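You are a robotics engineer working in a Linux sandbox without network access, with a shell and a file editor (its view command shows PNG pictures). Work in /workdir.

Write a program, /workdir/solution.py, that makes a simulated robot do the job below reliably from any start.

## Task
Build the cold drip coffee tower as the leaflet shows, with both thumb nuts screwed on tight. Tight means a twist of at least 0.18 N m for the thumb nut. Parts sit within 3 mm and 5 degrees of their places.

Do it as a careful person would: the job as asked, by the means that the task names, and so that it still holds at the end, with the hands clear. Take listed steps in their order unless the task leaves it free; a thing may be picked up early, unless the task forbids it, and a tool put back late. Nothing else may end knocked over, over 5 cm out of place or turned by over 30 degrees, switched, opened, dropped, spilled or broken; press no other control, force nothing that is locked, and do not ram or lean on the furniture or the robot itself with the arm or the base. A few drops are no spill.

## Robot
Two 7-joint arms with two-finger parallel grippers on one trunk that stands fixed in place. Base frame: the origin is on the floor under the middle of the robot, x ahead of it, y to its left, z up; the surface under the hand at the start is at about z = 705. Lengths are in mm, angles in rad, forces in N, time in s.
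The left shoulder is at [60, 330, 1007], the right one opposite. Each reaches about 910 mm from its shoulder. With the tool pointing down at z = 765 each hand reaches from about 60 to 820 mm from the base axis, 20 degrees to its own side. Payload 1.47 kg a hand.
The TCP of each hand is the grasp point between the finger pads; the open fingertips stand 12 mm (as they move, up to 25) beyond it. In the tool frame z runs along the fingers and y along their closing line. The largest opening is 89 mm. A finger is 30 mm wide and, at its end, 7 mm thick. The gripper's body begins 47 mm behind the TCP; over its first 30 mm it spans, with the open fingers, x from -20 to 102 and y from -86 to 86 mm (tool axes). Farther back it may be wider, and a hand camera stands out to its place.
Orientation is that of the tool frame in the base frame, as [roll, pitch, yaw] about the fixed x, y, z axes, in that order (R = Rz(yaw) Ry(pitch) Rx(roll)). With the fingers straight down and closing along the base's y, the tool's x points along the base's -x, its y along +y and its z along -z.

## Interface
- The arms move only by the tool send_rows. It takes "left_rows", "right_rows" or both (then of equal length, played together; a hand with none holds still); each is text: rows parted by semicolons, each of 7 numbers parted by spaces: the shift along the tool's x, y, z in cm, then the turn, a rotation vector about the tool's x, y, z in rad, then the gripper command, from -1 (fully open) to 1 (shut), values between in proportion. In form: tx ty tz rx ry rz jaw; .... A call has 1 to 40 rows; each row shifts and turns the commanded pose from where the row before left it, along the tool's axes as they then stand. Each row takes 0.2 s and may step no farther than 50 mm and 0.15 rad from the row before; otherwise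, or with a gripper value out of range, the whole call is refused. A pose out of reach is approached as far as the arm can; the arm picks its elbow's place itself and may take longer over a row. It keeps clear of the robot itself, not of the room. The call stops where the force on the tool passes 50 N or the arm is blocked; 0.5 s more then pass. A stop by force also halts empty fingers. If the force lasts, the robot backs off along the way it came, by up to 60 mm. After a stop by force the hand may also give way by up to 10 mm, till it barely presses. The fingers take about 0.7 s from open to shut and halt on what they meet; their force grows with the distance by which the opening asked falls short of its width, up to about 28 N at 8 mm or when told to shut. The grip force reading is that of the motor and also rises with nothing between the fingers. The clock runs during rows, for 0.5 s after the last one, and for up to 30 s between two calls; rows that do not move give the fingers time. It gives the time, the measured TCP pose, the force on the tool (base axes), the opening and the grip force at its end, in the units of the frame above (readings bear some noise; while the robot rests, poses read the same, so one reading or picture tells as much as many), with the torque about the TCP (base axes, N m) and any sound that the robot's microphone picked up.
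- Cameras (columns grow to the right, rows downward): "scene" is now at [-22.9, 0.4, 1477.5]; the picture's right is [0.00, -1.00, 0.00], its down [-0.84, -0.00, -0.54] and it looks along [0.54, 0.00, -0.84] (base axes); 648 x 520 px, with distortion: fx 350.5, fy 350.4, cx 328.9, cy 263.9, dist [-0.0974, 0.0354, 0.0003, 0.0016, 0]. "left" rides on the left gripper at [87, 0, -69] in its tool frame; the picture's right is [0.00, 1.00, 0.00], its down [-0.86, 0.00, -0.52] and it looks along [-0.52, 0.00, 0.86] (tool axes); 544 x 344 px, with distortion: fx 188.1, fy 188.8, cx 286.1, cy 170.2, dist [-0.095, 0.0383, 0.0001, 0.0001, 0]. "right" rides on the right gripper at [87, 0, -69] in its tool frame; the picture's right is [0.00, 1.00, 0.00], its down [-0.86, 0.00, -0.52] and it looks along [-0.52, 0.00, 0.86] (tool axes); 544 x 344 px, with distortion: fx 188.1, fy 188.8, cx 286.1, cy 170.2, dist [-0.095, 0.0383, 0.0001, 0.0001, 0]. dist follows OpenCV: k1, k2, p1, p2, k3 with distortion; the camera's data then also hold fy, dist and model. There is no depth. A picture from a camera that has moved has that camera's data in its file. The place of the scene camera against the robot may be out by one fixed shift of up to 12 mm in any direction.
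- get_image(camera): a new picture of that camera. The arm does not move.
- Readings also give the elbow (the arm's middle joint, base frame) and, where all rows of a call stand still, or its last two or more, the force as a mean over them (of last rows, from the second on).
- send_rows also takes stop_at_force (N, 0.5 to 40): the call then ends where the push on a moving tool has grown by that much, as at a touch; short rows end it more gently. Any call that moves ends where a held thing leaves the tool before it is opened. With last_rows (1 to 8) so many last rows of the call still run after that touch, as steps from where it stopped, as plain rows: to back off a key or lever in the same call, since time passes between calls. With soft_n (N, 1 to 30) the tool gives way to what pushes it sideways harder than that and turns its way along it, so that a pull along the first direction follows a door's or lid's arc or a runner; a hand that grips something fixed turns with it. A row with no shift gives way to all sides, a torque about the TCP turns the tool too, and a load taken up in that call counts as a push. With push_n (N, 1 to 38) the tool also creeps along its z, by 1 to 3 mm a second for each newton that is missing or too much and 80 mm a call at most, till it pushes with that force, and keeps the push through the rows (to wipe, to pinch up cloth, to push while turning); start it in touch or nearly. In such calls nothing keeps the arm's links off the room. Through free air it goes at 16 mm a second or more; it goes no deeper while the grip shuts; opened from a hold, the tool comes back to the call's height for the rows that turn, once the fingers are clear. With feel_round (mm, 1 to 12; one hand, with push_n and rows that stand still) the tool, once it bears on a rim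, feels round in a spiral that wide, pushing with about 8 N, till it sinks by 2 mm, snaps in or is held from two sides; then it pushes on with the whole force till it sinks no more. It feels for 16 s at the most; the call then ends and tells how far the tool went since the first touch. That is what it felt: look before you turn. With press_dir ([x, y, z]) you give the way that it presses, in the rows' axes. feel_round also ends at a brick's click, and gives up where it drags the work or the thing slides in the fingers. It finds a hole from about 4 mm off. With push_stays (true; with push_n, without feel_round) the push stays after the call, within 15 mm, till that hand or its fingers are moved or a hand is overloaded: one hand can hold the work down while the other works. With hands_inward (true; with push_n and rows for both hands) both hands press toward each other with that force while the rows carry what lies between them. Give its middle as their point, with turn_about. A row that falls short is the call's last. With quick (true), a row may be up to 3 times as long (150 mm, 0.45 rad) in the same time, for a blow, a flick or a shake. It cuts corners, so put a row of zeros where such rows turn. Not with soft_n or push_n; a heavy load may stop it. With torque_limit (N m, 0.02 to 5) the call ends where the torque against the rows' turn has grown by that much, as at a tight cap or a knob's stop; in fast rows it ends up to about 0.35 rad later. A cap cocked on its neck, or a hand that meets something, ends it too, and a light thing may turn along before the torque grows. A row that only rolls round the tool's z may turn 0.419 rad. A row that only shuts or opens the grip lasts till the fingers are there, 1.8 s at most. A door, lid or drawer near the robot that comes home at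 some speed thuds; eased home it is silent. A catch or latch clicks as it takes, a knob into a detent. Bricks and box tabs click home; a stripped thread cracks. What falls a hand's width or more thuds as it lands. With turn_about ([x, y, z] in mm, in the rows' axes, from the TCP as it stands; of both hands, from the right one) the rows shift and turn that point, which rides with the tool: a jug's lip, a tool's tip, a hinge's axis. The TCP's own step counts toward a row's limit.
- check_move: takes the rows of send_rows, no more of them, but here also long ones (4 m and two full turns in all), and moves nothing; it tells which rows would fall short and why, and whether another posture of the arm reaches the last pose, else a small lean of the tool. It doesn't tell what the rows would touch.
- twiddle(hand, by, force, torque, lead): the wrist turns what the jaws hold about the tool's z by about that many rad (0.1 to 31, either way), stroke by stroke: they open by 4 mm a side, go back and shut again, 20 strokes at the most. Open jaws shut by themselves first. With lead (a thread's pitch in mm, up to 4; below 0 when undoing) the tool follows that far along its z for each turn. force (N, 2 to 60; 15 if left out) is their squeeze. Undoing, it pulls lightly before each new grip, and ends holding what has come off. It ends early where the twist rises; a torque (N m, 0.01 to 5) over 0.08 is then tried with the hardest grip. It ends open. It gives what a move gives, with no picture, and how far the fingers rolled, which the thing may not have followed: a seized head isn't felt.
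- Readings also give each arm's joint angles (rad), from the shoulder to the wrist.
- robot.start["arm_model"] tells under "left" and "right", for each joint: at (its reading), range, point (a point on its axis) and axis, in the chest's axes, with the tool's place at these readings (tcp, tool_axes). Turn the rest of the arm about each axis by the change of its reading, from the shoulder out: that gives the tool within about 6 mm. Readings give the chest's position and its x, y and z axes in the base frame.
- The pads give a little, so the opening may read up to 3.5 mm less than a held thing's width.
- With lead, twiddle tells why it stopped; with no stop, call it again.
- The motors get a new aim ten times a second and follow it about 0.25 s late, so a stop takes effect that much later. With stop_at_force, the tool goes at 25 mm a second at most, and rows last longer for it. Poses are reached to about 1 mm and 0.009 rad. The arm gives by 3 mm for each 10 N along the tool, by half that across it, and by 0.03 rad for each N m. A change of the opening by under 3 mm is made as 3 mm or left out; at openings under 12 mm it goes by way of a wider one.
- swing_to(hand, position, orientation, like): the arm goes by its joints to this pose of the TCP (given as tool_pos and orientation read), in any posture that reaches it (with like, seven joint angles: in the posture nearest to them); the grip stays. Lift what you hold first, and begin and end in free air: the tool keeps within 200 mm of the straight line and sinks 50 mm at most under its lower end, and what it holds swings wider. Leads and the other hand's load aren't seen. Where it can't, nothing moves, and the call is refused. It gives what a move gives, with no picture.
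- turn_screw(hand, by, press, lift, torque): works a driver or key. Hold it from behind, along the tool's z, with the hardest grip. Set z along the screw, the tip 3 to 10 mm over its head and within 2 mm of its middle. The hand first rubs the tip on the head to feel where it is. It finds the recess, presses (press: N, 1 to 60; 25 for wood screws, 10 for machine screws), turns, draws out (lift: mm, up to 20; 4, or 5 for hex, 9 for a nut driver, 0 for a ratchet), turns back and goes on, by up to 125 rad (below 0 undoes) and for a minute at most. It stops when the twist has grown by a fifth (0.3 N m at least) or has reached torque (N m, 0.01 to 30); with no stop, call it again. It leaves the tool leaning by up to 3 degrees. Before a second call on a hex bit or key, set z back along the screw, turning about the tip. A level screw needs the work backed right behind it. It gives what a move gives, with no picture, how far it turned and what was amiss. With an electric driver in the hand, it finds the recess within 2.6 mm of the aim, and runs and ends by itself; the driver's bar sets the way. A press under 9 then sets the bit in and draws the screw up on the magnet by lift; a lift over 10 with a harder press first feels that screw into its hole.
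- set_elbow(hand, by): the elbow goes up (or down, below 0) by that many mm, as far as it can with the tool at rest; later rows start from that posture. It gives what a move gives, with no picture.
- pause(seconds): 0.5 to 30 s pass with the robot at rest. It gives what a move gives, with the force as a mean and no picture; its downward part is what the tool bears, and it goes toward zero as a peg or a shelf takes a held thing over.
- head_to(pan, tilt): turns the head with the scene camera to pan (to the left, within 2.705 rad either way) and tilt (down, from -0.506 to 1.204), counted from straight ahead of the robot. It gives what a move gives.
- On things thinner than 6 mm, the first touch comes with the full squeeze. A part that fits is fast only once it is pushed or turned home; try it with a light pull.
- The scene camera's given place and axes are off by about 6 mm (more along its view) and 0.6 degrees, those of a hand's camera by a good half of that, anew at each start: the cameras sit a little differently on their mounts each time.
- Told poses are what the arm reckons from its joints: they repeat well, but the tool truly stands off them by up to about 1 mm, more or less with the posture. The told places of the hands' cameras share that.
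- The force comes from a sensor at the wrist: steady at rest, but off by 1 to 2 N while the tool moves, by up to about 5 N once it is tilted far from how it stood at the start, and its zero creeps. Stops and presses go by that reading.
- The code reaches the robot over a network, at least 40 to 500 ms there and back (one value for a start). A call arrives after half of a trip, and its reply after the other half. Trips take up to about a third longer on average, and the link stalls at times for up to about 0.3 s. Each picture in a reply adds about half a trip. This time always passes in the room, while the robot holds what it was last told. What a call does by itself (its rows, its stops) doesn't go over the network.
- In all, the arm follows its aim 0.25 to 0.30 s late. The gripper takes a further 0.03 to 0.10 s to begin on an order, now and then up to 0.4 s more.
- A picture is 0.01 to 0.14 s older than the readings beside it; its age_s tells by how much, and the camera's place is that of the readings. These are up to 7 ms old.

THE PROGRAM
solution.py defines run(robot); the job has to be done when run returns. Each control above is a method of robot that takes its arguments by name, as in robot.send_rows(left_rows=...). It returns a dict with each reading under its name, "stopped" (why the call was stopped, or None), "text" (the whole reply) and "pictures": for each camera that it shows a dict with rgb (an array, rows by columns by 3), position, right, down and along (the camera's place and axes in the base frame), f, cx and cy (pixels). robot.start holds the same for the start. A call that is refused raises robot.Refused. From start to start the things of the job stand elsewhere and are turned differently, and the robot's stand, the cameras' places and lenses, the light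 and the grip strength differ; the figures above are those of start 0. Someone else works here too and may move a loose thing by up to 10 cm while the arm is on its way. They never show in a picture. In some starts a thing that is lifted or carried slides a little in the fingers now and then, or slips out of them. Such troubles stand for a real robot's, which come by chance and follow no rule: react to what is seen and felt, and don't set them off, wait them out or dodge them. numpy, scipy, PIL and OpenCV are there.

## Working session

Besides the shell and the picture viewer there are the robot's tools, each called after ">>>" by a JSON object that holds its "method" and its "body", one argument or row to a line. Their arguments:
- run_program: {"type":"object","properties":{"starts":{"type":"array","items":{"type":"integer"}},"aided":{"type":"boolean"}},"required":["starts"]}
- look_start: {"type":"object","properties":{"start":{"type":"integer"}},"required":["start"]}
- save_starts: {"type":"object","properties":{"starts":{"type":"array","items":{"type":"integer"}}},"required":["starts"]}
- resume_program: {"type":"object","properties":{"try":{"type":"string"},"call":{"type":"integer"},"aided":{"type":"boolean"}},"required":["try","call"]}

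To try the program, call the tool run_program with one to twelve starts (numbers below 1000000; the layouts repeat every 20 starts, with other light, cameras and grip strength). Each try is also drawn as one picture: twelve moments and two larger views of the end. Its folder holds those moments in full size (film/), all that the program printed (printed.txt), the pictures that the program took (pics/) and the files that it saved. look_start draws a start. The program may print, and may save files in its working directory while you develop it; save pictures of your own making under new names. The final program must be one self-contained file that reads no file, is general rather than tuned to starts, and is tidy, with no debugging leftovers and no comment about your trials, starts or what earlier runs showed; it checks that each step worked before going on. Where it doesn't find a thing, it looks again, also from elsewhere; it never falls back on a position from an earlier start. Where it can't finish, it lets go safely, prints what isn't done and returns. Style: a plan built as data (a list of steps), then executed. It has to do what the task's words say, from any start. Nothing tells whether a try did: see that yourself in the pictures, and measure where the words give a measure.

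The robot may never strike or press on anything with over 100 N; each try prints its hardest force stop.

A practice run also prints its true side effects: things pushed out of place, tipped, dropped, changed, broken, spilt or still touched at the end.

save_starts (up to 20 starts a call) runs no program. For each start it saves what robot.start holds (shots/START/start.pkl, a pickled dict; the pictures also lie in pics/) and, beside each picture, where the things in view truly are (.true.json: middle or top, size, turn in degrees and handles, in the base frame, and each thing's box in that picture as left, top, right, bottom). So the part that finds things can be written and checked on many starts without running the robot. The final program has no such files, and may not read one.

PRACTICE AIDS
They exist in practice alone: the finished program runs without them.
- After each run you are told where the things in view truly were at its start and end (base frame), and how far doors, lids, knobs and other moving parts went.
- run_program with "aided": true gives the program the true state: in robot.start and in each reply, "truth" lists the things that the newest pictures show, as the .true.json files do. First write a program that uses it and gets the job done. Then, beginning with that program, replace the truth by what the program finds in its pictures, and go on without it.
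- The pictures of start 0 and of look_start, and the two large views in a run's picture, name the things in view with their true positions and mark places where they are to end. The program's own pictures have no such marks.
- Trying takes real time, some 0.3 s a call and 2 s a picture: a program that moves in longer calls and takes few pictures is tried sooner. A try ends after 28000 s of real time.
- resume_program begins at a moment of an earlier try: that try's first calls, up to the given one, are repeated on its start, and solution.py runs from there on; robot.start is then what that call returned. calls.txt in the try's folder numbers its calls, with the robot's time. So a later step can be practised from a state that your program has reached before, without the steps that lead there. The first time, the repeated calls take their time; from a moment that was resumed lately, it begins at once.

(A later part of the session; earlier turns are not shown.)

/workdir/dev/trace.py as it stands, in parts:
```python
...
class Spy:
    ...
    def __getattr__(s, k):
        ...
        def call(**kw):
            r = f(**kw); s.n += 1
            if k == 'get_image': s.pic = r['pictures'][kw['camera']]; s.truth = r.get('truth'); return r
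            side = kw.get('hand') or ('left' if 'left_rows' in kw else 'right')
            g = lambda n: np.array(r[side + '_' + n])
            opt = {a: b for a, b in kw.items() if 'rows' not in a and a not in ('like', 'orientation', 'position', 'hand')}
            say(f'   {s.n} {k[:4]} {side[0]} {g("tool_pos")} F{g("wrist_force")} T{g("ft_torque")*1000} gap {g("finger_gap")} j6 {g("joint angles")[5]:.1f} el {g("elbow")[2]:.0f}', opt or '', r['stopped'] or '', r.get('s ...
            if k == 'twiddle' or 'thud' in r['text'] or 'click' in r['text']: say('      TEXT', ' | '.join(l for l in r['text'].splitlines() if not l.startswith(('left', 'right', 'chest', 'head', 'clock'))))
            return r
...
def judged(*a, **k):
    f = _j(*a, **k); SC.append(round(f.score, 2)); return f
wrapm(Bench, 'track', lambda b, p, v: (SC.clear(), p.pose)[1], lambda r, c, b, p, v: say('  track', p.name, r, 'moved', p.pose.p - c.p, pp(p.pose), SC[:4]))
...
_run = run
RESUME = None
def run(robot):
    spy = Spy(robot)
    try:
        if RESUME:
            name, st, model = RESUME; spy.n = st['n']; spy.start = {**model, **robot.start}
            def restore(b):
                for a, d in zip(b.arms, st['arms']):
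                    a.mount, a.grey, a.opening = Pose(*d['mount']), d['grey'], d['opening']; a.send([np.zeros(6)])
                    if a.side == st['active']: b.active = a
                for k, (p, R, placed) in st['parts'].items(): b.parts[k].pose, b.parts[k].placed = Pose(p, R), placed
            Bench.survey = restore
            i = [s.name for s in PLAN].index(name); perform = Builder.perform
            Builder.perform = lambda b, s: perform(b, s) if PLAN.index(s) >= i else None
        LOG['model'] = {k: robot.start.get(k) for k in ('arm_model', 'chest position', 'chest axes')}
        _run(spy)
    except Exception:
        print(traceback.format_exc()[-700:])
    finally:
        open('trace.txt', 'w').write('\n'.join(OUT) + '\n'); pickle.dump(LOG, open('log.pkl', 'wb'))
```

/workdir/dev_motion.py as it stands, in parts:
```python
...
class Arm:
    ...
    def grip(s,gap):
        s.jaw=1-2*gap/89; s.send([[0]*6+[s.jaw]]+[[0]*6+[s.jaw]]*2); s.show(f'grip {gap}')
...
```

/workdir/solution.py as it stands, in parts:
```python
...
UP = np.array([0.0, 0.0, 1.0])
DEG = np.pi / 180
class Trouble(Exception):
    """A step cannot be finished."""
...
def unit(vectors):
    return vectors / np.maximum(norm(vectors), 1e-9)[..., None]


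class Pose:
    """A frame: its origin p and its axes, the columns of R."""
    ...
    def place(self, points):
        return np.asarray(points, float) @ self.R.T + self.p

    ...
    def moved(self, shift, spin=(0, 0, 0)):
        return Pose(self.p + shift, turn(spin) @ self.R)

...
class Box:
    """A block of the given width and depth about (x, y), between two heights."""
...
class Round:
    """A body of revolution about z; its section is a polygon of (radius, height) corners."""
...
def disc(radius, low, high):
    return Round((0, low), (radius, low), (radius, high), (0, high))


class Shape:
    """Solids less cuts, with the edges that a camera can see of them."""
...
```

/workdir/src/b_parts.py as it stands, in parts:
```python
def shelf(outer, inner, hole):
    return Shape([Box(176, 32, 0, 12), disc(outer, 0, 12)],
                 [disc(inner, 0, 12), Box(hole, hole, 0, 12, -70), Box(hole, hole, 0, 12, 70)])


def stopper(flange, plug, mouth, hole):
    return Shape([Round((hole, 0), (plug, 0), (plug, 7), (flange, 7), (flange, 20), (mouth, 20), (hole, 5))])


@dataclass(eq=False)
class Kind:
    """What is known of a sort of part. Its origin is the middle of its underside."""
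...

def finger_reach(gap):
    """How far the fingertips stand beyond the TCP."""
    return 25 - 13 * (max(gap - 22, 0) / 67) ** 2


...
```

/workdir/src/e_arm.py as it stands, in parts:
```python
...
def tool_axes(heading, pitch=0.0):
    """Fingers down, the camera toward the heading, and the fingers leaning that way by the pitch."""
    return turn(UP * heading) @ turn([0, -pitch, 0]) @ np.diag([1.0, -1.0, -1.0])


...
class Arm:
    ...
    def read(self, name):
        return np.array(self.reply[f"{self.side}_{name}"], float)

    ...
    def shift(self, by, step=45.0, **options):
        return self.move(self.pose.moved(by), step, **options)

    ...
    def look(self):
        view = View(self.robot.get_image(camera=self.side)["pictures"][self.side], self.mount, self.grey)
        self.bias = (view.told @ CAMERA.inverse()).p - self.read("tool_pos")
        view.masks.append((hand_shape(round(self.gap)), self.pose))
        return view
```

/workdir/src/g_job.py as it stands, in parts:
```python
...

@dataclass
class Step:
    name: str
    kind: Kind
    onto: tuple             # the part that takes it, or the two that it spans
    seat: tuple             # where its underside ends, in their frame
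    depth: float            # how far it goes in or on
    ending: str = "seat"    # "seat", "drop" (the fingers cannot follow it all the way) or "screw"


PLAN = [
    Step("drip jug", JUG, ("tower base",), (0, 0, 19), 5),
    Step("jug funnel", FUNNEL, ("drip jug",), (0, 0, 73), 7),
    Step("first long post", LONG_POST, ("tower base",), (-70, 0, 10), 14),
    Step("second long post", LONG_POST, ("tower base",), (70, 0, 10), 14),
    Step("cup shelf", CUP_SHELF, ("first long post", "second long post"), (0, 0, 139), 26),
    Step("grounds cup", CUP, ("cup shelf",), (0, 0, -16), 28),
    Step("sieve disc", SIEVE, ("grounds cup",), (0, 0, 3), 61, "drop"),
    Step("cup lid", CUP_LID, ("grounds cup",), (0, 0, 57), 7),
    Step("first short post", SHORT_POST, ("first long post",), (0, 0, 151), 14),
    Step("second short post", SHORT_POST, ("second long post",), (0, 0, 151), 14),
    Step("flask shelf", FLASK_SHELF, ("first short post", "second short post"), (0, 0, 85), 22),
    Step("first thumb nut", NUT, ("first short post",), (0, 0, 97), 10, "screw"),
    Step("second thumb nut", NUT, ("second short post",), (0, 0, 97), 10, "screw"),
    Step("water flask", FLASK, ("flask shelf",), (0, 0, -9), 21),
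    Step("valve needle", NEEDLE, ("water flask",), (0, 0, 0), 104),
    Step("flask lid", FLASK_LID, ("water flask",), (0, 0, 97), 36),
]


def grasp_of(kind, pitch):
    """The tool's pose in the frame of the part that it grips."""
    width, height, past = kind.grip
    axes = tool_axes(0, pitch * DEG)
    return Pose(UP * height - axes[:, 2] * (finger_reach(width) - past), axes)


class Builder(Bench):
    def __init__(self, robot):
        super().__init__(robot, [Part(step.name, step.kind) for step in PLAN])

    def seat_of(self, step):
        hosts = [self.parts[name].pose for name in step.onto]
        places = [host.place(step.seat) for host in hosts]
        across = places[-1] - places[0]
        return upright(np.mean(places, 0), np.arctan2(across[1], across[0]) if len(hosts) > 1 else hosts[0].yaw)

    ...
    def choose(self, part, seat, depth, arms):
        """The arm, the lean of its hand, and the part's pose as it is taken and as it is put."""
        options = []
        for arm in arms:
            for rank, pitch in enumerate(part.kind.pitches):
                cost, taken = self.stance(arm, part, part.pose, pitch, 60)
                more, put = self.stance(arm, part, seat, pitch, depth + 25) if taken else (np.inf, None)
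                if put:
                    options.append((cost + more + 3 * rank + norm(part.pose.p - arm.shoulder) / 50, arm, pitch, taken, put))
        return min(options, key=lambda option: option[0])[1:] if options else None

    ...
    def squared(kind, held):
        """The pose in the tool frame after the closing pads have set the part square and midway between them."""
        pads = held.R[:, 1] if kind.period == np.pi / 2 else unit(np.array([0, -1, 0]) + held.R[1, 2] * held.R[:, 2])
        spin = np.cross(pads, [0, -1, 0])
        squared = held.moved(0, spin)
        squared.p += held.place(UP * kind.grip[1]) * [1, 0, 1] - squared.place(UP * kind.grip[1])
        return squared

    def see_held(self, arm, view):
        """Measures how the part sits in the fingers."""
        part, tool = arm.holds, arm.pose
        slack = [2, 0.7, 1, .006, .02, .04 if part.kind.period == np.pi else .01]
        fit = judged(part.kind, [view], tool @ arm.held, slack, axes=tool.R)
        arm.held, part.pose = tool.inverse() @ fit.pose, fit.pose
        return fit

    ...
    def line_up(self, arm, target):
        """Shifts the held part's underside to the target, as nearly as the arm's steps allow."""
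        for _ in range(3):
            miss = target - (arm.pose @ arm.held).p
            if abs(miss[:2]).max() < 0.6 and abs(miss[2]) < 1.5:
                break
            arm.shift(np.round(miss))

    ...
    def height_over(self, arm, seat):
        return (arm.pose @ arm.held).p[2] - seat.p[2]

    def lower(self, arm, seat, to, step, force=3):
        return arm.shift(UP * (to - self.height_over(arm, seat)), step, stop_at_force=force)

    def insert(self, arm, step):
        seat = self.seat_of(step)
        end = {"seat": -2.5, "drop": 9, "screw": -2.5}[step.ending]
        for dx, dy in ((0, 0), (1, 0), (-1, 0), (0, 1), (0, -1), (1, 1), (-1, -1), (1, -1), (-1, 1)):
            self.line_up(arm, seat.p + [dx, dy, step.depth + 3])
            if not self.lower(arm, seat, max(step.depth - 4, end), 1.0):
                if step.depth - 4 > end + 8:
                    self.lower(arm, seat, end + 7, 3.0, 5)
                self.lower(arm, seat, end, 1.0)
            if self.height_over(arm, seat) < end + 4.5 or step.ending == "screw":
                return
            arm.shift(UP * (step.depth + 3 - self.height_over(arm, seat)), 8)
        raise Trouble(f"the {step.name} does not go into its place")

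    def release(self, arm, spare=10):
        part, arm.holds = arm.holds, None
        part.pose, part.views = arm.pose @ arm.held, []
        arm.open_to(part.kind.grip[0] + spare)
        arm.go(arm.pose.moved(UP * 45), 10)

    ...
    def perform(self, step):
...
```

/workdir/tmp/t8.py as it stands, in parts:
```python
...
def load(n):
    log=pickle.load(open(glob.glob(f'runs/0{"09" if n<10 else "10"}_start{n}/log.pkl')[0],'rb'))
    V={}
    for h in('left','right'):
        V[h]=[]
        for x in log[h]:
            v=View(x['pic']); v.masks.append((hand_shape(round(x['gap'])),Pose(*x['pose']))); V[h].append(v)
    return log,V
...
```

>>> {"method": "resume_program", "body": {
  "try": "011_start1",
  "call": 124,
  "aided": true
}}

```text
start 1: the program ran to its end; ended at 341 s after 58 calls; force stops 0; side effects: cd low1 is still touched; picture: runs/013_start1/film.png
truly, at the start (base frame, mm): tower base middle [460.0, 27.0, 717.0], turned -91.0 degrees; long post middle [534.0, -184.0, 792.0], turned -97.0 degrees; short post middle [516.0, -323.0, 762.0], turned -97.0 degrees; long post middle [525.0, -253.0, 792.0], turned -97.0 degrees; short post middle [507.0, -392.0, 762.0], turned -97.0 degrees; drip jug middle [540.0, 193.0, 749.0], turned -90.0 degrees; jug funnel middle [357.0, 200.0, 719.0], turned -90.0 degrees; cup shelf middle [364.0, -228.0, 723.0], turned -97.0 degrees; grounds cup middle [544.0, 295.0, 741.0], turned -90.0 degrees; sieve disc middle [447.0, 345.0, 734.0], turned -90.0 degrees; cup lid middle [357.0, 295.0, 719.0], turned -90.0 degrees; flask shelf middle [446.0, -238.0, 723.0], turned -97.0 degrees; water flask middle [540.0, 397.0, 761.0], turned -90.0 degrees; valve needle middle [449.0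, 246.0, 775.0], turned -90.0 degrees; flask lid middle [357.0, 390.0, 719.0], turned -90.0 degrees; thumb nut middle [344.0, -366.0, 718.0], turned -97.0 degrees
truly, at the end (base frame, mm): tower base middle [460.0, 27.0, 717.0], turned -91.0 degrees; long post middle [534.0, -184.0, 792.0], turned -97.0 degrees; short post middle [516.0, -323.0, 762.0], turned -97.0 degrees; long post middle [457.0, -39.0, 815.0], turned -91.0 degrees; short post middle [507.0, -392.0, 762.0], turned -97.0 degrees; drip jug middle [461.0, 27.0, 763.0], turned -105.0 degrees; jug funnel middle [461.0, 27.0, 806.0], turned -118.0 degrees; cup shelf middle [364.0, -228.0, 723.0], turned -97.0 degrees; grounds cup middle [544.0, 295.0, 741.0], turned -90.0 degrees; sieve disc middle [447.0, 345.0, 734.0], turned -90.0 degrees; cup lid middle [357.0, 295.0, 719.0], turned -90.0 degrees; flask shelf middle [446.0, -238.0, 723.0], turned -97.0 degrees; water flask middle [540.0, 397.0, 761.0], turned -90.0 degrees; valve needle middle [449.0, 246.0, 775.0], turned -90.0 degrees; flask lid middle [357.0, 390.0, 719.0], turned -90.0 degrees; thumb nut middle [344.0, -366.0, 718.0], turned -97.0 degrees
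P0 [458.7 -41.1 863.9]
-4 0 at [-3.3  0.  -3.4] F [ 0.  -0.2  1. ] T [-20. -10.   0.] True
-3 0 at [-2.7  0.6 -3.3] F [-0.6 -0.4  1.3] T [-40.  30.  10.] True
-2 0 at [-1.6 -0.1 -3.4] F [-0.4  0.   0.9] T [-20.   0.   0.] True
-1 0 at [-1.1 -0.1 -9.8] F [-0.2 -0.2  0.3] T [-40. -70.   0.] False
0 0 at [ 0.1  0.2 -4.9] F [-0.2  0.   0.1] T [ 10. -30.   0.] True
1 0 at [  0.2  -0.5 -10.1] F [-1.6  0.2  0. ] T [ 10. 110.  10.] False
2 0 at [ 3.   0.7 -3.4] F [-0.4  0.1  0.8] T [ 30. -10.  10.] True
3 0 at [ 3.4  0.2 -3.3] F [-0.1  0.1  0.3] T [  0. -40.   0.] True
-1 -3 at [-0.2 -2.7 -3.3] F [-0.3 -0.2  1.2] T [-10. -40.   0.] True
-1 -2 at [ -0.7  -1.4 -10.4] F [-0.1  0.4  0.2] T [ 50. -50.  10.] False
-1 -1 at [ -0.8  -1.1 -10. ] F [-0.1  0.   0.3] T [ 10. -40.  10.] False
-1 1 at [-0.6  1.1 -3.4] F [-0.7 -0.4  1.3] T [-40.  10.  10.] True
-1 2 at [-1.1  2.2 -3.4] F [-0.5 -0.4  1.2] T [-20.  10.  10.] True
-1 3 at [-0.8  3.6 -3.3] F [-0.6 -0.2  1.5] T [-20.   0.   0.] True
```

```bash
cd /workdir && python3 - <<'E'
import re
def sub(path, old, new, count=1):
    t=open(path).read(); assert old in t, (path, old); open(path,'w').write(t.replace(old,new) if count==0 else t.replace(old,new,count))
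b='src/b_parts.py'
t=open(b).read()
i=t.index('@dataclass(eq=False)\nclass Kind'); j=t.index('def finger_reach')
t=t[:i]+'''@dataclass
class Grip:
    width: float
    height: float           # the pads take the part at this height,
    past: float             # and their tips reach so far past it
    pitches: tuple = (30, 40, 20)       # leans of the hand to choose from, degrees
    along: float = 0.0      # off the middle, along the part's x


@dataclass(eq=False)
class Kind:
    """What is known of a sort of part. Its origin is the middle of its underside."""
    shape: Shape
    tone: tuple             # mean and spread of red/green, blue/green and lightness, against the base's grey
    spread: tuple
    grip: Grip = None
    period: float = 0.0     # the turn that leaves it the same; 0 if it is round


BASE = Kind(Shape([Box(200, 124, 0, 24)],
                  [disc(42.5, 19, 24), Box(15.5, 15.5, 9, 24, -70), Box(15.5, 15.5, 9, 24, 70)]),
            (0, 0, 0), (.08, .08, .35), period=np.pi)
LONG_POST = Kind(Shape([Box(24, 24, 14, 139), Box(14, 14, 0, 165)]),
                 (.33, -.28, -.42), (.1, .08, .35), Grip(24, 122, 14, (0, 15, 25)), np.pi / 2)
SHORT_POST = Kind(Shape([Box(24, 24, 0, 85), disc(3, 85, 107)]),
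                  (.28, -.27, -.52), (.1, .08, .35), Grip(24, 66, 14, (0, 15, 25)), np.pi / 2)
CUP_SHELF = Kind(shelf(39, 27.5, 15.5), (.27, -.19, -.1), (.09, .06, .35), Grip(32, 12, 10, (0,), 56), np.pi)
FLASK_SHELF = Kind(shelf(36, 24.5, 10), (.08, -.17, .65), (.06, .08, .3), Grip(32, 12, 10, (0,), 53), np.pi)
NUT = Kind(Shape([Round((0, 0), (13, 0), (13, 16.5), (11.5, 18), (0, 18))], step=2),
           (.21, -.74, .05), (.12, .2, .6), Grip(26, 18, 12, (0,)))
JUG = Kind(Shape([Round((0, 0), (41, 0), (41, 44), (26, 62), (26, 80), (23, 80), (23, 60), (0, 60))]),
           (-.07, -.01, .5), (.06, .04, .4), Grip(52, 79, 9))
FLASK = Kind(Shape([Round((0, 0), (23.5, 0), (23.5, 20), (41, 36), (41, 68), (26, 86), (26, 104), (23, 104),
                          (23, 84), (0, 84))]),
             (-.07, -.01, .5), (.06, .04, .4), Grip(52, 103, 9))
CUP = Kind(Shape([Round((0, 0), (26.5, 0), (26.5, 28), (31, 28), (31, 32), (26.5, 32), (26.5, 64), (24.5, 64),
                        (24.5, 3), (0, 3))]),
           (-.01, -.05, -.4), (.1, .07, .45), Grip(53, 55, 12))
FUNNEL = Kind(stopper(27, 22, 20, 2.5), (-.01, -.01, -.55), (.06, .05, .3), Grip(54, 20, 9))
CUP_LID = Kind(stopper(27.5, 23.5, 17.5, 2.5), (.02, -.05, .72), (.05, .05, .3), Grip(55, 20, 9))
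FLASK_LID = Kind(stopper(27, 22, 11, 11), (.66, -.22, -.05), (.14, .08, .4), Grip(54, 20, 9))
SIEVE = Kind(Shape([Round((0, 0), (22.5, 0), (22.5, 3), (2, 3), (2, 34), (7, 34), (7, 50), (0, 50))], step=2),
             (0, -.02, .05), (.07, .05, .5), Grip(14, 50, 8, (0, 8)))
NEEDLE = Kind(Shape([Round((0, 0), (3, 4), (3, 114), (7, 114), (7, 132), (0, 132))], step=2),
              (.12, -.5, 0), (.14, .3, .5), Grip(14, 126, 10))


'''+t[j:]
open(b,'w').write(t)
for f in ('src/e_arm.py','src/g_job.py'):
    t=open(f).read().replace('grip[0]','grip.width').replace('grip[1]','grip.height').replace('kind.pitches','kind.grip.pitches'); open(f,'w').write(t)
g='src/g_job.py'
sub(g,'''    width, height, past = kind.grip
    axes = tool_axes(0, pitch * DEG)
    return Pose(UP * height - axes[:, 2] * (finger_reach(width) - past), axes)''','''    grip, axes = kind.grip, tool_axes(0, pitch * DEG)
    return Pose([grip.along, 0, grip.height] - axes[:, 2] * (finger_reach(grip.width) - grip.past), axes)''')
sub(g,'''        pads = held.R[:, 1] if kind.period == np.pi / 2 else unit(np.array([0, -1, 0]) + held.R[1, 2] * held.R[:, 2])
        spin = np.cross(pads, [0, -1, 0])
        squared = held.moved(0, spin)
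        squared.p += held.place(UP * kind.grip.height) * [1, 0, 1] - squared.place(UP * kind.grip.height)''','''        pads = held.R[:, 1] if kind.period else unit(np.array([0, -1, 0]) + held.R[1, 2] * held.R[:, 2])
        squared, gripped = held.moved(0, np.cross(pads, [0, -1, 0])), (kind.grip.along, 0, kind.grip.height)
        squared.p += held.place(gripped) * [1, 0, 1] - squared.place(gripped)''')
sub(g,'''.04 if part.kind.period == np.pi else .01]''','''.01]''')
t=open(g).read()
i=t.index('    def insert('); j=t.index('    def release(')
t=t[:i]+'''    def insert(self, arm, step):
        """Lowers the part by feel. Where it bears on a rim, it is lifted a little and tried a little aside."""
        seat, end = self.seat_of(step), 9 if step.ending == "drop" else -2.5
        middle, height, tries = seat.p, step.depth, 0
        while tries < len(ASIDE):
            self.line_up(arm, np.r_[middle[:2] + ASIDE[tries], seat.p[2] + height + 3])
            self.lower(arm, seat, end, 1.0)
            reached, tries = self.height_over(arm, seat), tries + 1
            if reached < end + 4.5 or step.ending == "screw":
                return
            if reached < height - 3.5:
                middle, height, tries = (arm.pose @ arm.held).p, reached, 1
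            arm.shift(UP * (height + 3 - reached), 3)
            self.see_held(arm, self.look(arm))
        raise Trouble(f"the {step.name} does not go into its place")

'''+t[j:]
t=t.replace('''

def grasp_of(''','''
# Where to try in turn, about the place that the pictures give.
ASIDE = sorted(((x, y) for x in range(-2, 3) for y in range(-2, 3) if abs(x * y) < 4), key=lambda way: np.hypot(*way))


def grasp_of(''',1)
open(g,'w').write(t)
E
cat > build.py <<'E'
import glob,sys,pickle,numpy as np
parts=sorted(glob.glob('/workdir/src/[a-z]_*.py'))
text=''.join(open(f).read() for f in parts)
def pl(x):
    if isinstance(x,dict): return {k:pl(v) for k,v in x.items()}
    if isinstance(x,(list,tuple)): return [pl(v) for v in x]
    return x.tolist() if hasattr(x,'tolist') else x
for extra in sys.argv[1:]:
    if ':' in extra:      # run:first step[:last step]
        run,name,*last=extra.split(':'); d=glob.glob(f'/workdir/runs/{run}*')[0]; L=pickle.load(open(d+'/log.pkl','rb'))
        text+=f'\nRESUME = {(name,pl(L["states"][name]),pl(L["model"]))!r}\nLAST = {(last or [None])[0]!r}\n'; print('resume',d.split('/')[-1],'call',L['states'][name]['n'])
    else: text+='\n\n'+open('/workdir/dev/'+extra+'.py').read()
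compile(text,'solution.py','exec')
open('/workdir/solution.py','w').write(text); print(len(text.splitlines()),'lines')
E
python3 - <<'E'
p='/workdir/dev/trace.py'; t=open(p).read()
t=t.replace("RESUME = None","RESUME = LAST = None").replace("perform(b, s) if PLAN.index(s) >= i else None","perform(b, s) if i <= PLAN.index(s) <= ([x.name for x in PLAN].index(LAST) if LAST else 99) else None")
t=t.replace("LOG['model'] = {k: robot.start.get(k)","LOG['model'] = {k: spy.start.get(k)").replace("SC.append(round(f.score, 2))","SC.append(round(float(f.score), 2))")
t=t.replace("r['stopped'] or '',","(r['stopped'] or '')[:75],")
open(p,'w').write(t)
E
python3 build.py trace "011:cup shelf"
```

```text
resume 011_start1 call 172
1180 lines
```

>>> {"method": "resume_program", "body": {
  "try": "011_start1",
  "call": 172,
  "aided": true
}}

```text
start 1: the program ran to its end; ended at 816 s after 289 calls; force stops 0; side effects: cd up1 is still touched; picture: runs/014_start1/film.png
truly, at the start (base frame, mm): tower base middle [460.0, 27.0, 717.0], turned -91.0 degrees; long post middle [534.0, -184.0, 792.0], turned -97.0 degrees; short post middle [516.0, -323.0, 762.0], turned -97.0 degrees; long post middle [525.0, -253.0, 792.0], turned -97.0 degrees; short post middle [507.0, -392.0, 762.0], turned -97.0 degrees; drip jug middle [540.0, 193.0, 749.0], turned -90.0 degrees; jug funnel middle [357.0, 200.0, 719.0], turned -90.0 degrees; cup shelf middle [364.0, -228.0, 723.0], turned -97.0 degrees; grounds cup middle [544.0, 295.0, 741.0], turned -90.0 degrees; sieve disc middle [447.0, 345.0, 734.0], turned -90.0 degrees; cup lid middle [357.0, 295.0, 719.0], turned -90.0 degrees; flask shelf middle [446.0, -238.0, 723.0], turned -97.0 degrees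; water flask middle [540.0, 397.0, 761.0], turned -90.0 degrees; valve needle middle [449.0, 246.0, 775.0], turned -90.0 degrees; flask lid middle [357.0, 390.0, 719.0], turned -90.0 degrees; thumb nut middle [344.0, -366.0, 718.0], turned -97.0 degrees
truly, at the end (base frame, mm): tower base middle [460.0, 27.0, 717.0], turned -91.0 degrees; long post middle [462.0, 98.0, 798.0], turned -1.0 degrees; short post middle [458.0, -43.0, 919.0], turned -92.0 degrees; long post middle [458.0, -43.0, 797.0], turned -92.0 degrees; short post middle [460.0, 87.0, 933.0], turned -2.0 degrees; drip jug middle [461.0, 27.0, 763.0], turned -105.0 degrees; jug funnel middle [461.0, 27.0, 806.0], turned -118.0 degrees; cup shelf middle [460.0, 27.0, 860.0], turned -91.0 degrees; grounds cup middle [460.0, 26.0, 868.0], turned 129.0 degrees; cup lid middle [460.0, 27.0, 903.0], turned -78.0 degrees; flask shelf middle [446.0, -238.0, 723.0], turned -97.0 degrees; water flask middle [540.0, 397.0, 761.0], turned -90.0 degrees; valve needle middle [449.0, 246.0, 775.0], turned -90.0 degrees; flask lid middle [357.0, 390.0, 719.0], turned -90.0 degrees; thumb nut middle [344.0, -366.0, 718.0], turned -97.0 degrees; thumb nut middle [424.0, -376.0, 718.0], turned -97.0 degrees
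cup shelf: call 174, 1 line-ups, ['-0.5'] off [0.6 0.2 0.2] [0.38]
the grounds cup was not where it had been; trying again
grounds cup: call 200, 1 line-ups, ['-3.3'] off [ 0.4 -0.4 -0.9] [0.42]
sieve disc: call 242, 1 line-ups, ['9.5'] off [-1.8  1.7  0. ] [0.13]
cup lid: call 268, 1 line-ups, ['0.9'] off [-0.8  0.2  0.2] [0.61]
first short post: call 294, 1 line-ups, ['0.9'] off [-0.2  1.2 -0.1] [0.26]

    ~~~~~~~~~~~~~~~^^^^^^
  File "solution.py", line 1171, in <lambda>
    Builder.perform = lambda b, s: perform(b, s) if i <= PLAN.index(s) <= ([x.name for x in PLAN].index(LAST) if LAST else 99) else None
                                   ~~~~~~~^^^^^^
  File "solution.py", line 1127, in g
    r = f(*a, **k)
  File "solution.py", line 1086, in perform
    return self.carry_out(step)
           ~~~~~~~~~~~~~~^^^^^^
  File "solution.py", line 1074, in carry_out
    self.insert(arm, step)
    ~~~~~~~~~~~^^^^^^^^^^^
  File "solution.py", line 1055, in insert
    raise Trouble(f"the {step.name} does not go into its place")
<run_path>.Trouble: the second short post does not go into its place
```

```bash
cd /workdir && cut -c1-190 runs/014_start1/trace.txt | head -215
```

```text
   173 send l [ 380.   426.8 1089.9] F[ 0.1 -0.2 -0.1] T[50. 10.  0.] gap 88.8 j6 1.3 el 1275   
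   174 send r [461.   98.4 890.1] F[-0.2  0.   0.5] T[  0. -40.   0.] gap 88.5 j6 1.1 el 1242   
== cup shelf at call 174
  choose ('right', 0, 83, 89)
   175 send r [461.6  98.3 928.5] F[-0.2  0.1  0.7] T[-10. -40.  10.] gap 88.5 j6 1.1 el 1249   
   176 send r [ 370.  -172.1  927. ] F[-0.2  0.2  0.7] T[-20. -40.   0.] gap 88.5 j6 1.0 el 1299   
   177 send r [ 370.7 -171.5  839.7] F[-0.4  0.   0.7] T[ 10. -70.   0.] gap 88.5 j6 0.7 el 1304   
   178 send r [ 370.6 -171.5  839.7] F[-0.3 -0.2  0.6] T[ 30. -60.   0.] gap 48.5 j6 0.7 el 1304   
   179 look
  track cup shelf True moved [ 0.5 -1.2 -0.2] [ 363.8 -228.4  715.2] y82.8 t[-1.3  0.8] [0.5, 0.5, 0.21, 0.5]
   180 send r [ 371.4 -172.   769.9] F[-0.1 -0.2  0.8] T[ 40. -10.   0.] gap 48.5 j6 0.4 el 1298 {'stop_at_force': 6}  
   181 look
  track cup shelf True moved [-0.1  0.4  0.8] [ 363.7 -228.   716. ] y82.8 t[-0.8  0.5] [0.39, 0.39, 0.12, 0.27]
   182 send r [ 371.3 -171.3  741.9] F[-0.5 -0.1  0.8] T[  0. -50.  10.] gap 48.5 j6 0.3 el 1290 {'stop_at_force': 6}  
   183 look
  track cup shelf True moved [0.1 0.1 0.2] [ 363.8 -227.9  716.2] y82.7 t[-0.9  0.4] [0.28, 0.27, 0.14, 0.14]
   184 send r [ 371.7 -171.2  742.1] F[-0.4 -0.3  3.2] T[-120.   30.  -10.] gap 32.0 j6 0.3 el 1290   
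   185 send r [ 371.  -171.4  766.6] F[-0.2 -0.1  0.1] T[ 30. -50.   0.] gap 32.0 j6 0.4 el 1297   
   186 send r [ 370.5 -172.1  928.1] F[-0.3 -0.2  0.2] T[ 50. -50. -10.] gap 32.0 j6 1.0 el 1298   
   187 send r [461.9  84.9 949.7] F[-0.1 -0.1  0.1] T[ 40. -30.   0.] gap 32.0 j6 1.2 el 1257   
   188 look
  held d [-0.2 -0.7  0. ] [-0.4  0.1 -0.1] is [459.5  26.6 923.3] y88.3 t[-0.3  0.4] [0.3]
  seat d [-0.  -0.2 -0. ] [459.3  27.4 853.2] y88.8 t[0. 0.] ['[457.8 -43.  714.5] y88.0 t[0.  0.3]', '[460.9  96.4 713.9] y88.9 t[-0.   0.3]']
   189 send r [462.2  85.7 949.3] F[-0.1 -0.1  0.3] T[ 50. -20.   0.] gap 32.0 j6 1.2 el 1257   
   190 send r [461.2  85.5 926. ] F[0.  0.  0.5] T[ 30. -20.   0.] gap 32.0 j6 1.1 el 1254   
   191 look
  held d [0.2 0.1 0.1] [0.  0.1 0.1] is [459.6  27.7 899.9] y88.9 t[ 0.4 -0.1] [0.3]
  seat d [ 0.1 -0.4  0. ] [459.4  27.  853.2] y88.7 t[0. 0.] ['[457.8 -43.  714.5] y88.0 t[0.  0.3]', '[460.9  95.7 713.9] y88.7 t[0.  0.3]']
   192 send r [461.3  84.5 926.2] F[0.  0.  0.3] T[ 20. -10.   0.] gap 32.0 j6 1.1 el 1255   
   193 send r [461.4  85.  913.5] F[-0.2 -0.1  0.3] T[ 40. -40.   0.] gap 32.0 j6 1.1 el 1252   
   194 look
  held d [-0.1 -0.2 -0.3] [-0.1  0.1 -0.2] is [459.7  26.7 887.2] y88.8 t[-0.1  0.5] [0.32]
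  seat d [-0.  -0.1  0. ] [459.4  26.9 853.2] y88.7 t[0. 0.] ['[457.8 -43.  714.5] y88.0 t[0.  0.3]', '[460.9  95.6 714. ] y88.6 t[0.  0.3]']
   195 send r [461.7  85.2 908. ] F[-0.2 -0.1  0.5] T[ 40. -30.   0.] gap 32.0 j6 1.1 el 1251   
  lined up, off [ 0.6 -0.1 -0.5]
   196 send r [461.7  84.5 879. ] F[-0.2 -0.2  1.3] T[100. -50.   0.] gap 32.0 j6 1.0 el 1246 {'stop_at_force': 3} stopped in row 32 (right hand): the force on the tool changed by as much as
  lowered to -0.5 for -2.5 STOP
   197 send r [461.7  84.5 879. ] F[-0.4 -0.2  1. ] T[ 30. -70.   0.] gap 42.0 j6 1.0 el 1246   
   198 send r [461.8  84.9 924.1] F[-0.2 -0.2  0.7] T[ 30. -50.   0.] gap 42.0 j6 1.1 el 1254   
   199 send r [461.8  84.9 923.8] F[-0.3 -0.1  0.7] T[ 10. -60.   0.] gap 88.8 j6 1.1 el 1254   
   200 look
  placed [460.   27.2 853.4] y88.6 t[-0.1  0.2] off [0.6 0.2 0.2] [0.38]
== grounds cup at call 200
  choose ('left', 30, 55, -46)
   201 send r [462.2  85.  927.3] F[-0.2  0.   0.5] T[ 10. -50. -10.] gap 88.8 j6 1.1 el 1254   
   202 send r [ 381.  -373.4 1090.1] F[0.1 0.2 0.7] T[-10.   0.   0.] gap 88.8 j6 1.3 el 1269   
   203 swin r [ 379.9 -373.4 1090.1] F[0.  0.  0.8] T[ 20. -10.   0.] gap 88.8 j6 1.3 el 1269   
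   204 send l [541.4 291.2 888. ] F[-0.2  0.  -0.2] T[-10. -50.   0.] gap 88.8 j6 0.8 el 1294   
   205 send l [540.6 291.2 879.2] F[-0.3  0.2  0.3] T[-70. -20. -10.] gap 88.8 j6 0.8 el 1291   
   206 send l [540.6 291.2 879.2] F[-0.1  0.1  0.2] T[-50. -10.  10.] gap 68.8 j6 0.8 el 1291   
   207 look
  track grounds cup True moved [ 0.3 -0.2 -1.2] [544.8 295.2 707. ] y52.9 t[-1.  -0.2] [0.52, 0.5, 0.19]
   208 send l [541.8 291.4 807.8] F[-0.2 -0.3 -0.1] T[ 30. -50.  10.] gap 68.8 j6 0.8 el 1264 {'stop_at_force': 6}  
   209 look
  track grounds cup False moved [-16.7 -65.2   1.6] [528.1 230.  708.6] y0.1 t[2.1 0.4] [0.01, 0.3, 0.17]
   210 send l [541.4 291.4 827.2] F[0.  0.2 0. ] T[-50. -10.   0.] gap 68.8 j6 0.8 el 1274   
   211 send l [541.6 291.1 888.9] F[-0.2  0.  -0.3] T[-10. -50.   0.] gap 68.8 j6 0.8 el 1295   
   212 send l [515.3 364.7 945.4] F[ 0.1 -0.2 -0.5] T[ 60. -10.  10.] gap 68.8 j6 0.6 el 1303   
   213 look
   214 send l [515.3 224.3 944.9] F[-0.1  0.3 -0.3] T[-20. -20. -20.] gap 68.8 j6 0.6 el 1302   
   215 look
   216 send l [453.9 294.1 944.3] F[ 0.1  0.2 -0.5] T[  0. -10. -20.] gap 68.8 j6 0.6 el 1288   
   217 look
  choose ('left', 30, 94, -46)
   218 send l [530.4 224.4 926.1] F[-0.4 -0.1 -0.1] T[-20. -70.  10.] gap 68.8 j6 1.2 el 1222   
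   219 send l [529.4 224.6 879.6] F[-0.4  0.   0.5] T[-80. -60.  10.] gap 68.8 j6 1.1 el 1208   
   220 send l [529.4 224.6 879.8] F[-0.2  0.2  0.5] T[-100.  -50.   20.] gap 68.8 j6 1.1 el 1208   
   221 look
  track grounds cup True moved [ 0.3  0.6 -0.3] [530.1 230.2 708.6] y94.3 t[-0.7 -0.6] [0.57, 0.52, 0.11]
   222 send l [530.6 224.3 808.6] F[ 0.2 -0.2  0.1] T[-20.   0.  50.] gap 68.8 j6 1.0 el 1182 {'stop_at_force': 6}  
   223 look
  track grounds cup True moved [-0.2  0.   0.1] [529.9 230.2 708.7] y94.5 t[-0.5 -0.6] [0.43, 0.24, 0.07]
   224 send l [530.5 225.3 772.4] F[-0.1  0.   0.6] T[-90. -20.  40.] gap 68.8 j6 0.9 el 1163 {'stop_at_force': 6}  
   225 look
  track grounds cup True moved [-0.3 -0.1 -2.1] [529.7 230.1 706.6] y94.5 t[-0.2 -0.6] [0.52, 0.19, 0.12]
   226 send l [530.6 225.2 772.8] F[-0.1  0.   0.2] T[-50. -20.  40.] gap 52.8 j6 0.9 el 1163   
   227 send l [529.9 224.9 797.7] F[ 0.1  0.  -0.8] T[-50.   0.  40.] gap 52.8 j6 1.0 el 1177   
   228 send l [529.6 224.1 964.2] F[ 0.1  0.  -1.1] T[-30.   0.  30.] gap 52.8 j6 1.3 el 1230   
   229 send l [409.   80.8 975.9] F[ 0.1 -0.6 -1.1] T[130.  10.   0.] gap 52.8 j6 0.5 el 1293   
   230 look
  held d [-0.6 -0.1 -0.5] [ 0.2 -0.  -0.1] is [411.7  78.3 909. ] y-46.2 t[-0.2 -0.2] [0.46]
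  seat d [-0.2  0.6  0.2] [459.8  27.7 837.6] y88.6 t[0. 0.] 
   231 send l [458.2  30.8 975.8] F[ 0.2  0.  -1.2] T[ 50.  20. -30.] gap 52.8 j6 0.4 el 1304   
   232 send l [456.9  30.8 952.8] F[ 0.1  0.  -0.9] T[ 50.  20. -30.] gap 52.8 j6 0.3 el 1304   
   233 look
  held d [-0.1 -0.  -0.1] [0. 0. 0.] is [459.5  28.1 885.7] y-46.6 t[-0.1 -0.3] [0.46]
  seat d [0.  0.1 0.1] [459.9  27.8 837.7] y88.6 t[0. 0.] 
   234 send l [457.9  30.8 952.2] F[-0.1  0.1 -1.4] T[ 20. -30. -40.] gap 52.8 j6 0.3 el 1304   
   235 send l [457.6  30.6 940.8] F[-0.3 -0.2 -1.4] T[ 60. -80.  10.] gap 52.8 j6 0.3 el 1304   
   236 look
  held d [-0.2  0.2 -0.1] [0.2 0.2 0. ] is [459.7  27.5 873.8] y-46.1 t[0.1 0.2] [0.49]
  seat d [-0.1  0.1 -0.3] [459.8  27.9 837.3] y88.7 t[0. 0.] 
   237 send l [457.7  30.6 934.8] F[ 0.2 -0.2 -0.8] T[ 80.  40. -20.] gap 52.8 j6 0.3 el 1304   
  lined up, off [-0.1 -0.3 -0.5]
   238 send l [458.2  30.2 901. ] F[ 0.   0.3 -0.9] T[ 20.   0. -40.] gap 52.8 j6 0.2 el 1302 {'stop_at_force': 3}  
  lowered to -3.3 for -2.5 
   239 send l [458.2  30.2 901.1] F[ 0.   0.  -0.3] T[ 30. -10. -20.] gap 62.8 j6 0.2 el 1302   
   240 send l [458.3  30.9 946.3] F[-0.1  0.  -0.4] T[ 30. -20. -20.] gap 62.8 j6 0.3 el 1304   
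   241 send l [458.1  30.7 946.1] F[-0.1 -0.2 -0.1] T[ 60. -10. -10.] gap 88.8 j6 0.3 el 1304   
   242 look
  placed [460.3  27.5 836.5] y-49.6 t[0.  0.1] off [ 0.4 -0.4 -0.9] [0.42]
== sieve disc at call 242
  choose ('left', 0, -3, -20)
   243 send l [448.  344.5 949.2] F[-0.1  0.1  0.2] T[  0. -20.  10.] gap 88.8 j6 1.0 el 1304   
   244 send l [447.5 343.6 874.4] F[0. 0. 0.] T[ 10. -10.  10.] gap 88.8 j6 0.8 el 1304   
   245 send l [447.4 343.6 874.5] F[-0.1  0.1  0.2] T[-10. -30.  10.] gap 29.5 j6 0.8 el 1304   
   246 look
  track sieve disc True moved [0.8 0.2 0.6] [448.2 345.4 709.9] y-10.0 t[-1.  -0.6] [0.39, 0.49, 0.0]
   247 send l [447.1 344.9 804.4] F[0.  0.3 0.1] T[-40. -20.  10.] gap 29.5 j6 0.5 el 1299 {'stop_at_force': 6}  
   248 look
  track sieve disc True moved [-2.   0.2 -2. ] [446.2 345.6 707.9] y12.3 t[ 0.1 -0.9] [0.35, 0.41, 0.0]
   249 send l [446.  343.8 774.3] F[-0.3 -0.2  0.1] T[ 40. -60.  10.] gap 29.5 j6 0.5 el 1292 {'stop_at_force': 6}  
   250 look
  track sieve disc True moved [-0.6 -0.  -0.8] [445.6 345.5 707.2] y5.8 t[ 0.3 -0.9] [0.36, 0.35, 0.03]
   251 send l [446.1 343.8 774.5] F[-0.5  0.2  0.2] T[  0. -90.  10.] gap 14.0 j6 0.5 el 1292   
   252 send l [446.3 343.7 799.2] F[-0.2  0.2 -0.2] T[-10. -30. -10.] gap 14.0 j6 0.5 el 1298   
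   253 send l [446.1 343.  986.6] F[ 0.2  0.5 -0.2] T[-60.  30.   0.] gap 14.0 j6 1.1 el 1303   
   254 send l [ 394.    50.2 1011.5] F[ 0.1 -0.1 -0.1] T[30. 20.  0.] gap 14.0 j6 1.2 el 1304   
   255 look
  held d [ 1.1 -0.2  1.5] [-0.1 -0.4  0. ] is [394.7  50.7 945.4] y-19.8 t[-0.5  0. ] [0.36]
  seat d [ 0.1  0.1 -0.4] [460.3  27.6 839.1] y-49.6 t[0. 0.] 
   256 send l [ 460.8   27.2 1011.3] F[ 0.   0.2 -0.2] T[-20.  20.  10.] gap 14.0 j6 1.2 el 1294   
   257 send l [460.9  27.5 986.6] F[-0.1  0.1 -0.2] T[-10. -20.  10.] gap 14.0 j6 1.2 el 1293   
   258 look
  held d [ 0.2 -0.2  0.6] [-0.3 -0.4 -0. ] is [460.9  27.7 921.2] y-19.8 t[-0.3  0.3] [0.34]
  seat d [-0.1  0.1 -0.5] [460.2  27.7 838.6] y-49.6 t[0. 0.] 
   259 send l [459.7  27.4 986.7] F[ 0.   0.2 -0.1] T[-30. -10.  20.] gap 14.0 j6 1.2 el 1293   
   260 send l [460.   27.4 973. ] F[ 0.   0.5 -0.2] T[-50.  20.  10.] gap 14.0 j6 1.1 el 1293   
   261 look
  held d [ 0.1 -0.6  0.3] [-0.2 -0.8  0. ] is [459.9  27.  908. ] y-19.8 t[-1.   0.5] [0.31]
  seat d [-0.2 -0.  -0.1] [460.   27.7 838.5] y-49.6 t[0. 0.] 
   262 send l [459.9  28.1 966.3] F[-0.1  0.3 -0.2] T[-40. -30.  10.] gap 14.0 j6 1.1 el 1292   
  lined up, off [-0.2 -0.1 -1.2]
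   263 send l [459.9  28.2 927.2] F[-0.3  0.  -0.2] T[ 10. -40.   0.] gap 14.0 j6 1.0 el 1289 {'stop_at_force': 3}  
   264 send l [459.6  28.1 913. ] F[-0.1 -0.1  0. ] T[ 20. -20.  10.] gap 14.0 j6 1.0 el 1287 {'stop_at_force': 3}  
  lowered to 9.5 for 9 
   265 send l [459.6  27.9 913.4] F[-0.1  0.   1.1] T[-20. -30.  10.] gap 17.2 j6 1.0 el 1287   
   266 send l [460.   28.6 958.2] F[ 0.   0.5 -0.2] T[-70.   0.  10.] gap 17.5 j6 1.1 el 1292   
   267 send l [459.9  28.7 957.8] F[0.1 0.4 0. ] T[-50.  20.  10.] gap 88.5 j6 1.1 el 1291   
   268 look
  placed [458.1  29.4 838.5] y-19.8 t[-0.1  0. ] off [-1.8  1.7  0. ] [0.13]
== cup lid at call 268
  choose ('left', 30, -32, -20)
   269 send l [350.7 297.9 946.3] F[ 0.   0.  -0.3] T[ 30.   0. -20.] gap 88.5 j6 0.7 el 1200   
   270 send l [351.7 297.8 837.8] F[-0.2 -0.1  0. ] T[ 60. -30. -10.] gap 88.5 j6 0.6 el 1140   
   271 send l [351.7 298.  837.9] F[-0.2 -0.1 -0.3] T[ 50. -40. -10.] gap 70.5 j6 0.6 el 1140   
   272 look
  track cup lid True moved [-0.6 -0.1 -0.7] [356.3 294.9 707.7] y-31.3 t[0.8 0.1] [0.65, 0.66, 0.09]
   273 send l [352.2 298.2 767.1] F[ 0.  -0.1 -0.3] T[ 60. -10. -20.] gap 70.5 j6 0.5 el 1139 {'stop_at_force': 6}  
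   274 look
  track cup lid True moved [-0.2  0.2  0.2] [356.2 295.1 707.9] y-29.9 t[ 1.1 -0.6] [0.55, 0.53, 0.09]
   275 send l [351.4 297.3 739.8] F[-0.2 -0.3  0.3] T[120. -20.  10.] gap 70.5 j6 0.6 el 1113 {'stop_at_force': 6}  
   276 look
  track cup lid True moved [-0.2  0.1 -0.3] [355.9 295.2 707.6] y-37.1 t[ 1.6 -0.8] [0.42, 0.4, 0.08]
   277 send l [351.3 297.3 740.1] F[-0.4  0.4  2.6] T[ 80. -70.   0.] gap 54.8 j6 0.6 el 1115   
   278 send l [351.2 297.7 764.4] F[-0.2  0.2 -0.5] T[ 20. -40. -40.] gap 54.8 j6 0.6 el 1138   
   279 send l [351.  298.  951.2] F[ 0.3  0.  -0.8] T[ 40.  10. -30.] gap 54.8 j6 1.0 el 1094   
   280 send l [389.3  54.  977.5] F[ 0.3  0.2 -0.7] T[ 10.  10. -50.] gap 54.8 j6 0.6 el 1290   
   281 look
  held d [-0.3 -0.5  0.8] [ 0.1  0.1 -0. ] is [394.7  51.7 945.8] y-19.4 t[0.2 0.1] [0.44]
  seat d [-0.1  0.3 -0.2] [460.1  27.8 892.3] y-49.6 t[0. 0.] 
   282 send l [454.8  29.2 977.2] F[-0.1 -0.3 -0.7] T[ 90. -30. -10.] gap 54.8 j6 0.5 el 1303   
   283 send l [454.8  29.3 950.8] F[ 0.2  0.2 -0.6] T[ 30.  20. -30.] gap 54.8 j6 0.4 el 1303   
   284 look
  held d [ 0.2 -0.   0.2] [-0.2 -0.4  0. ] is [460.6  26.8 919.8] y-19.8 t[-0.6  0.1] [0.45]
  seat d [ 0.   0.5 -0.1] [460.1  28.3 892.2] y-49.6 t[0. 0.] 
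   285 send l [453.7  30.2 951.1] F[ 0.2 -0.2 -0.5] T[ 70.  20. -10.] gap 54.8 j6 0.4 el 1303   
   286 send l [454.   30.6 938. ] F[-0.3 -0.3 -0.6] T[100. -50.   0.] gap 54.8 j6 0.4 el 1303   
   287 look
  held d [-0.1  0.  -0.3] [ 0.   0.1 -0. ] is [459.6  28.3 906.5] y-19.4 t[0.1 0.1] [0.43]
  seat d [ 0.2  0.2 -0.1] [460.3  28.6 892.1] y-49.6 t[0. 0.] 
   288 send l [455.4  30.8 933.5] F[ 0.2  0.2 -0.5] T[ 20.  10. -40.] gap 54.8 j6 0.4 el 1303   
   289 send l [454.4  30.3 933.8] F[ 0.   0.  -0.3] T[ 60.   0. -20.] gap 54.8 j6 0.4 el 1303   
  lined up, off [-0.2 -0.5  0.3]
   290 send l [454.1  30.8 924.4] F[-0.1  0.1  0.4] T[ 70.  10. -20.] gap 54.8 j6 0.3 el 1303 {'stop_at_force': 3} stopped in row 14 (left hand): the force on the tool changed by as much as 
  lowered to 0.9 for -2.5 STOP
   291 send l [454.1  30.8 924.3] F[-0.3  0.1  0. ] T[ 40. -30. -20.] gap 64.8 j6 0.3 el 1303   
   292 send l [454.1  31.1 969.1] F[ 0.   0.1 -0.2] T[ 30. -10. -30.] gap 64.8 j6 0.5 el 1303   
   293 send l [454.2  31.2 969.1] F[-0.2 -0.3 -0.3] T[ 80. -40.  10.] gap 88.8 j6 0.5 el 1303   
   294 look
  placed [459.5  28.8 892.3] y-19.4 t[ 0. -0.] off [-0.8  0.2  0.2] [0.61]
== first short post at call 294
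  choose ('right', 0, 81, 88)
   295 send l [ 379.2  426.8 1089.7] F[-0.3  0.   0.1] T[ 20. -50.   0.] gap 88.8 j6 1.5 el 1211   
   296 swin l [ 380.3  426.5 1090. ] F[-0.1  0.4  0.1] T[-30. -10. -10.] gap 88.8 j6 1.3 el 1275   
   297 send r [ 517.5 -321.8  923.4] F[-0.2  0.   0.9] T[ 10. -40.   0.] gap 88.8 j6 1.0 el 1300   
   298 send r [ 517.5 -322.   923.8] F[-0.1  0.   0.9] T[  0. -30.   0.] gap 40.0 j6 1.0 el 1300   
   299 look
  track first short post True moved [ 0.1 -0.  -0. ] [ 516.8 -323.   708.2] y82.8 t[-0.5  0.4] [0.42, 0.21, 0.24]
   300 send r [ 516.4 -321.8  854.2] F[-0.2  0.   0.9] T[ 10. -40.   0.] gap 40.0 j6 0.8 el 1293 {'stop_at_force': 6}  
   301 look
  track first short post True moved [-0.2 -0.   0.6] [ 516.6 -323.   708.8] y82.7 t[-0.3  0.3] [0.44, 0.07, 0.16]
   302 send r [ 516.7 -322.5  785.6] F[-0.2  0.   0.9] T[  0. -40.   0.] gap 40.0 j6 0.6 el 1276 {'stop_at_force': 6}  
   303 look
  track first short post True moved [-0.4 -0.1 -0.1] [ 516.2 -323.2  708.7] y82.0 t[-0.2  0.3] [0.43, 0.04, 0.02]
   304 send r [ 516.6 -322.2  784.8] F[0.1 0.2 1. ] T[-30. -10.   0.] gap 24.0 j6 0.6 el 1276   
   305 send r [ 516.9 -322.5  809.9] F[-0.2  0.1  0.2] T[-10. -40.   0.] gap 24.0 j6 0.6 el 1283   
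   306 send r [ 517.  -322.7 1006.8] F[-0.2  0.1  0.5] T[-20. -50.   0.] gap 24.0 j6 1.2 el 1303   
   307 send r [ 458.8  -41.2 1006.9] F[0.  0.1 0.5] T[-20. -20.  10.] gap 24.0 j6 1.2 el 1297   
   308 send r [ 458.9  -41.6 1000.8] F[-0.1  0.   0.5] T[ 10. -30.   0.] gap 24.0 j6 1.2 el 1297   
   309 look
  held d [-0.2 -0.2  0.2] [-0.3 -0.4 -0.2] is [458.  -42.4 924.9] y88.1 t[-0.4  0.1] [0.37]
  seat d [-0.5 -0.6  0. ] [457.4 -42.9 865.5] y87.7 t[0. 0.] 
   310 send r [ 459.2  -42.7 1000.7] F[-0.1 -0.1  0.4] T[ 10. -40.   0.] gap 24.0 j6 1.2 el 1296   
   311 send r [459.2 -42.6 975.3] F[-0.1  0.1  0.5] T[-10. -30.  10.] gap 24.0 j6 1.1 el 1295   
   312 look
  held d [0.3 0.6 0.2] [ 0.2 -0.2 -0.1] is [458.1 -42.8 899.5] y87.5 t[-0.1 -0.1] [0.46]
  seat d [ 0.1 -0.1 -0. ] [457.5 -43.  865.5] y87.4 t[0. 0.] 
   313 send r [459.3 -42.5 975.5] F[-0.1  0.   0.5] T[  0. -40.  10.] gap 24.0 j6 1.1 el 1295   
   314 send r [458.4 -42.9 963.3] F[-0.2  0.1  0.5] T[-10. -40.   0.] gap 24.0 j6 1.1 el 1295   
   315 look
  held d [ 0.  -0.3 -0.1] [-0.1 -0.  -0.1] is [457.2 -43.5 887.6] y87.4 t[-0.2  0. ] [0.39]
  seat d [0.  0.1 0. ] [457.5 -42.9 865.5] y87.1 t[0. 0.] 
   316 send r [458.6 -41.8 957.9] F[-0.3  0.   0.5] T[  0. -60.  10.] gap 24.0 j6 1.1 el 1294   
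  lined up, off [-0.1  0.5 -0.3]
```

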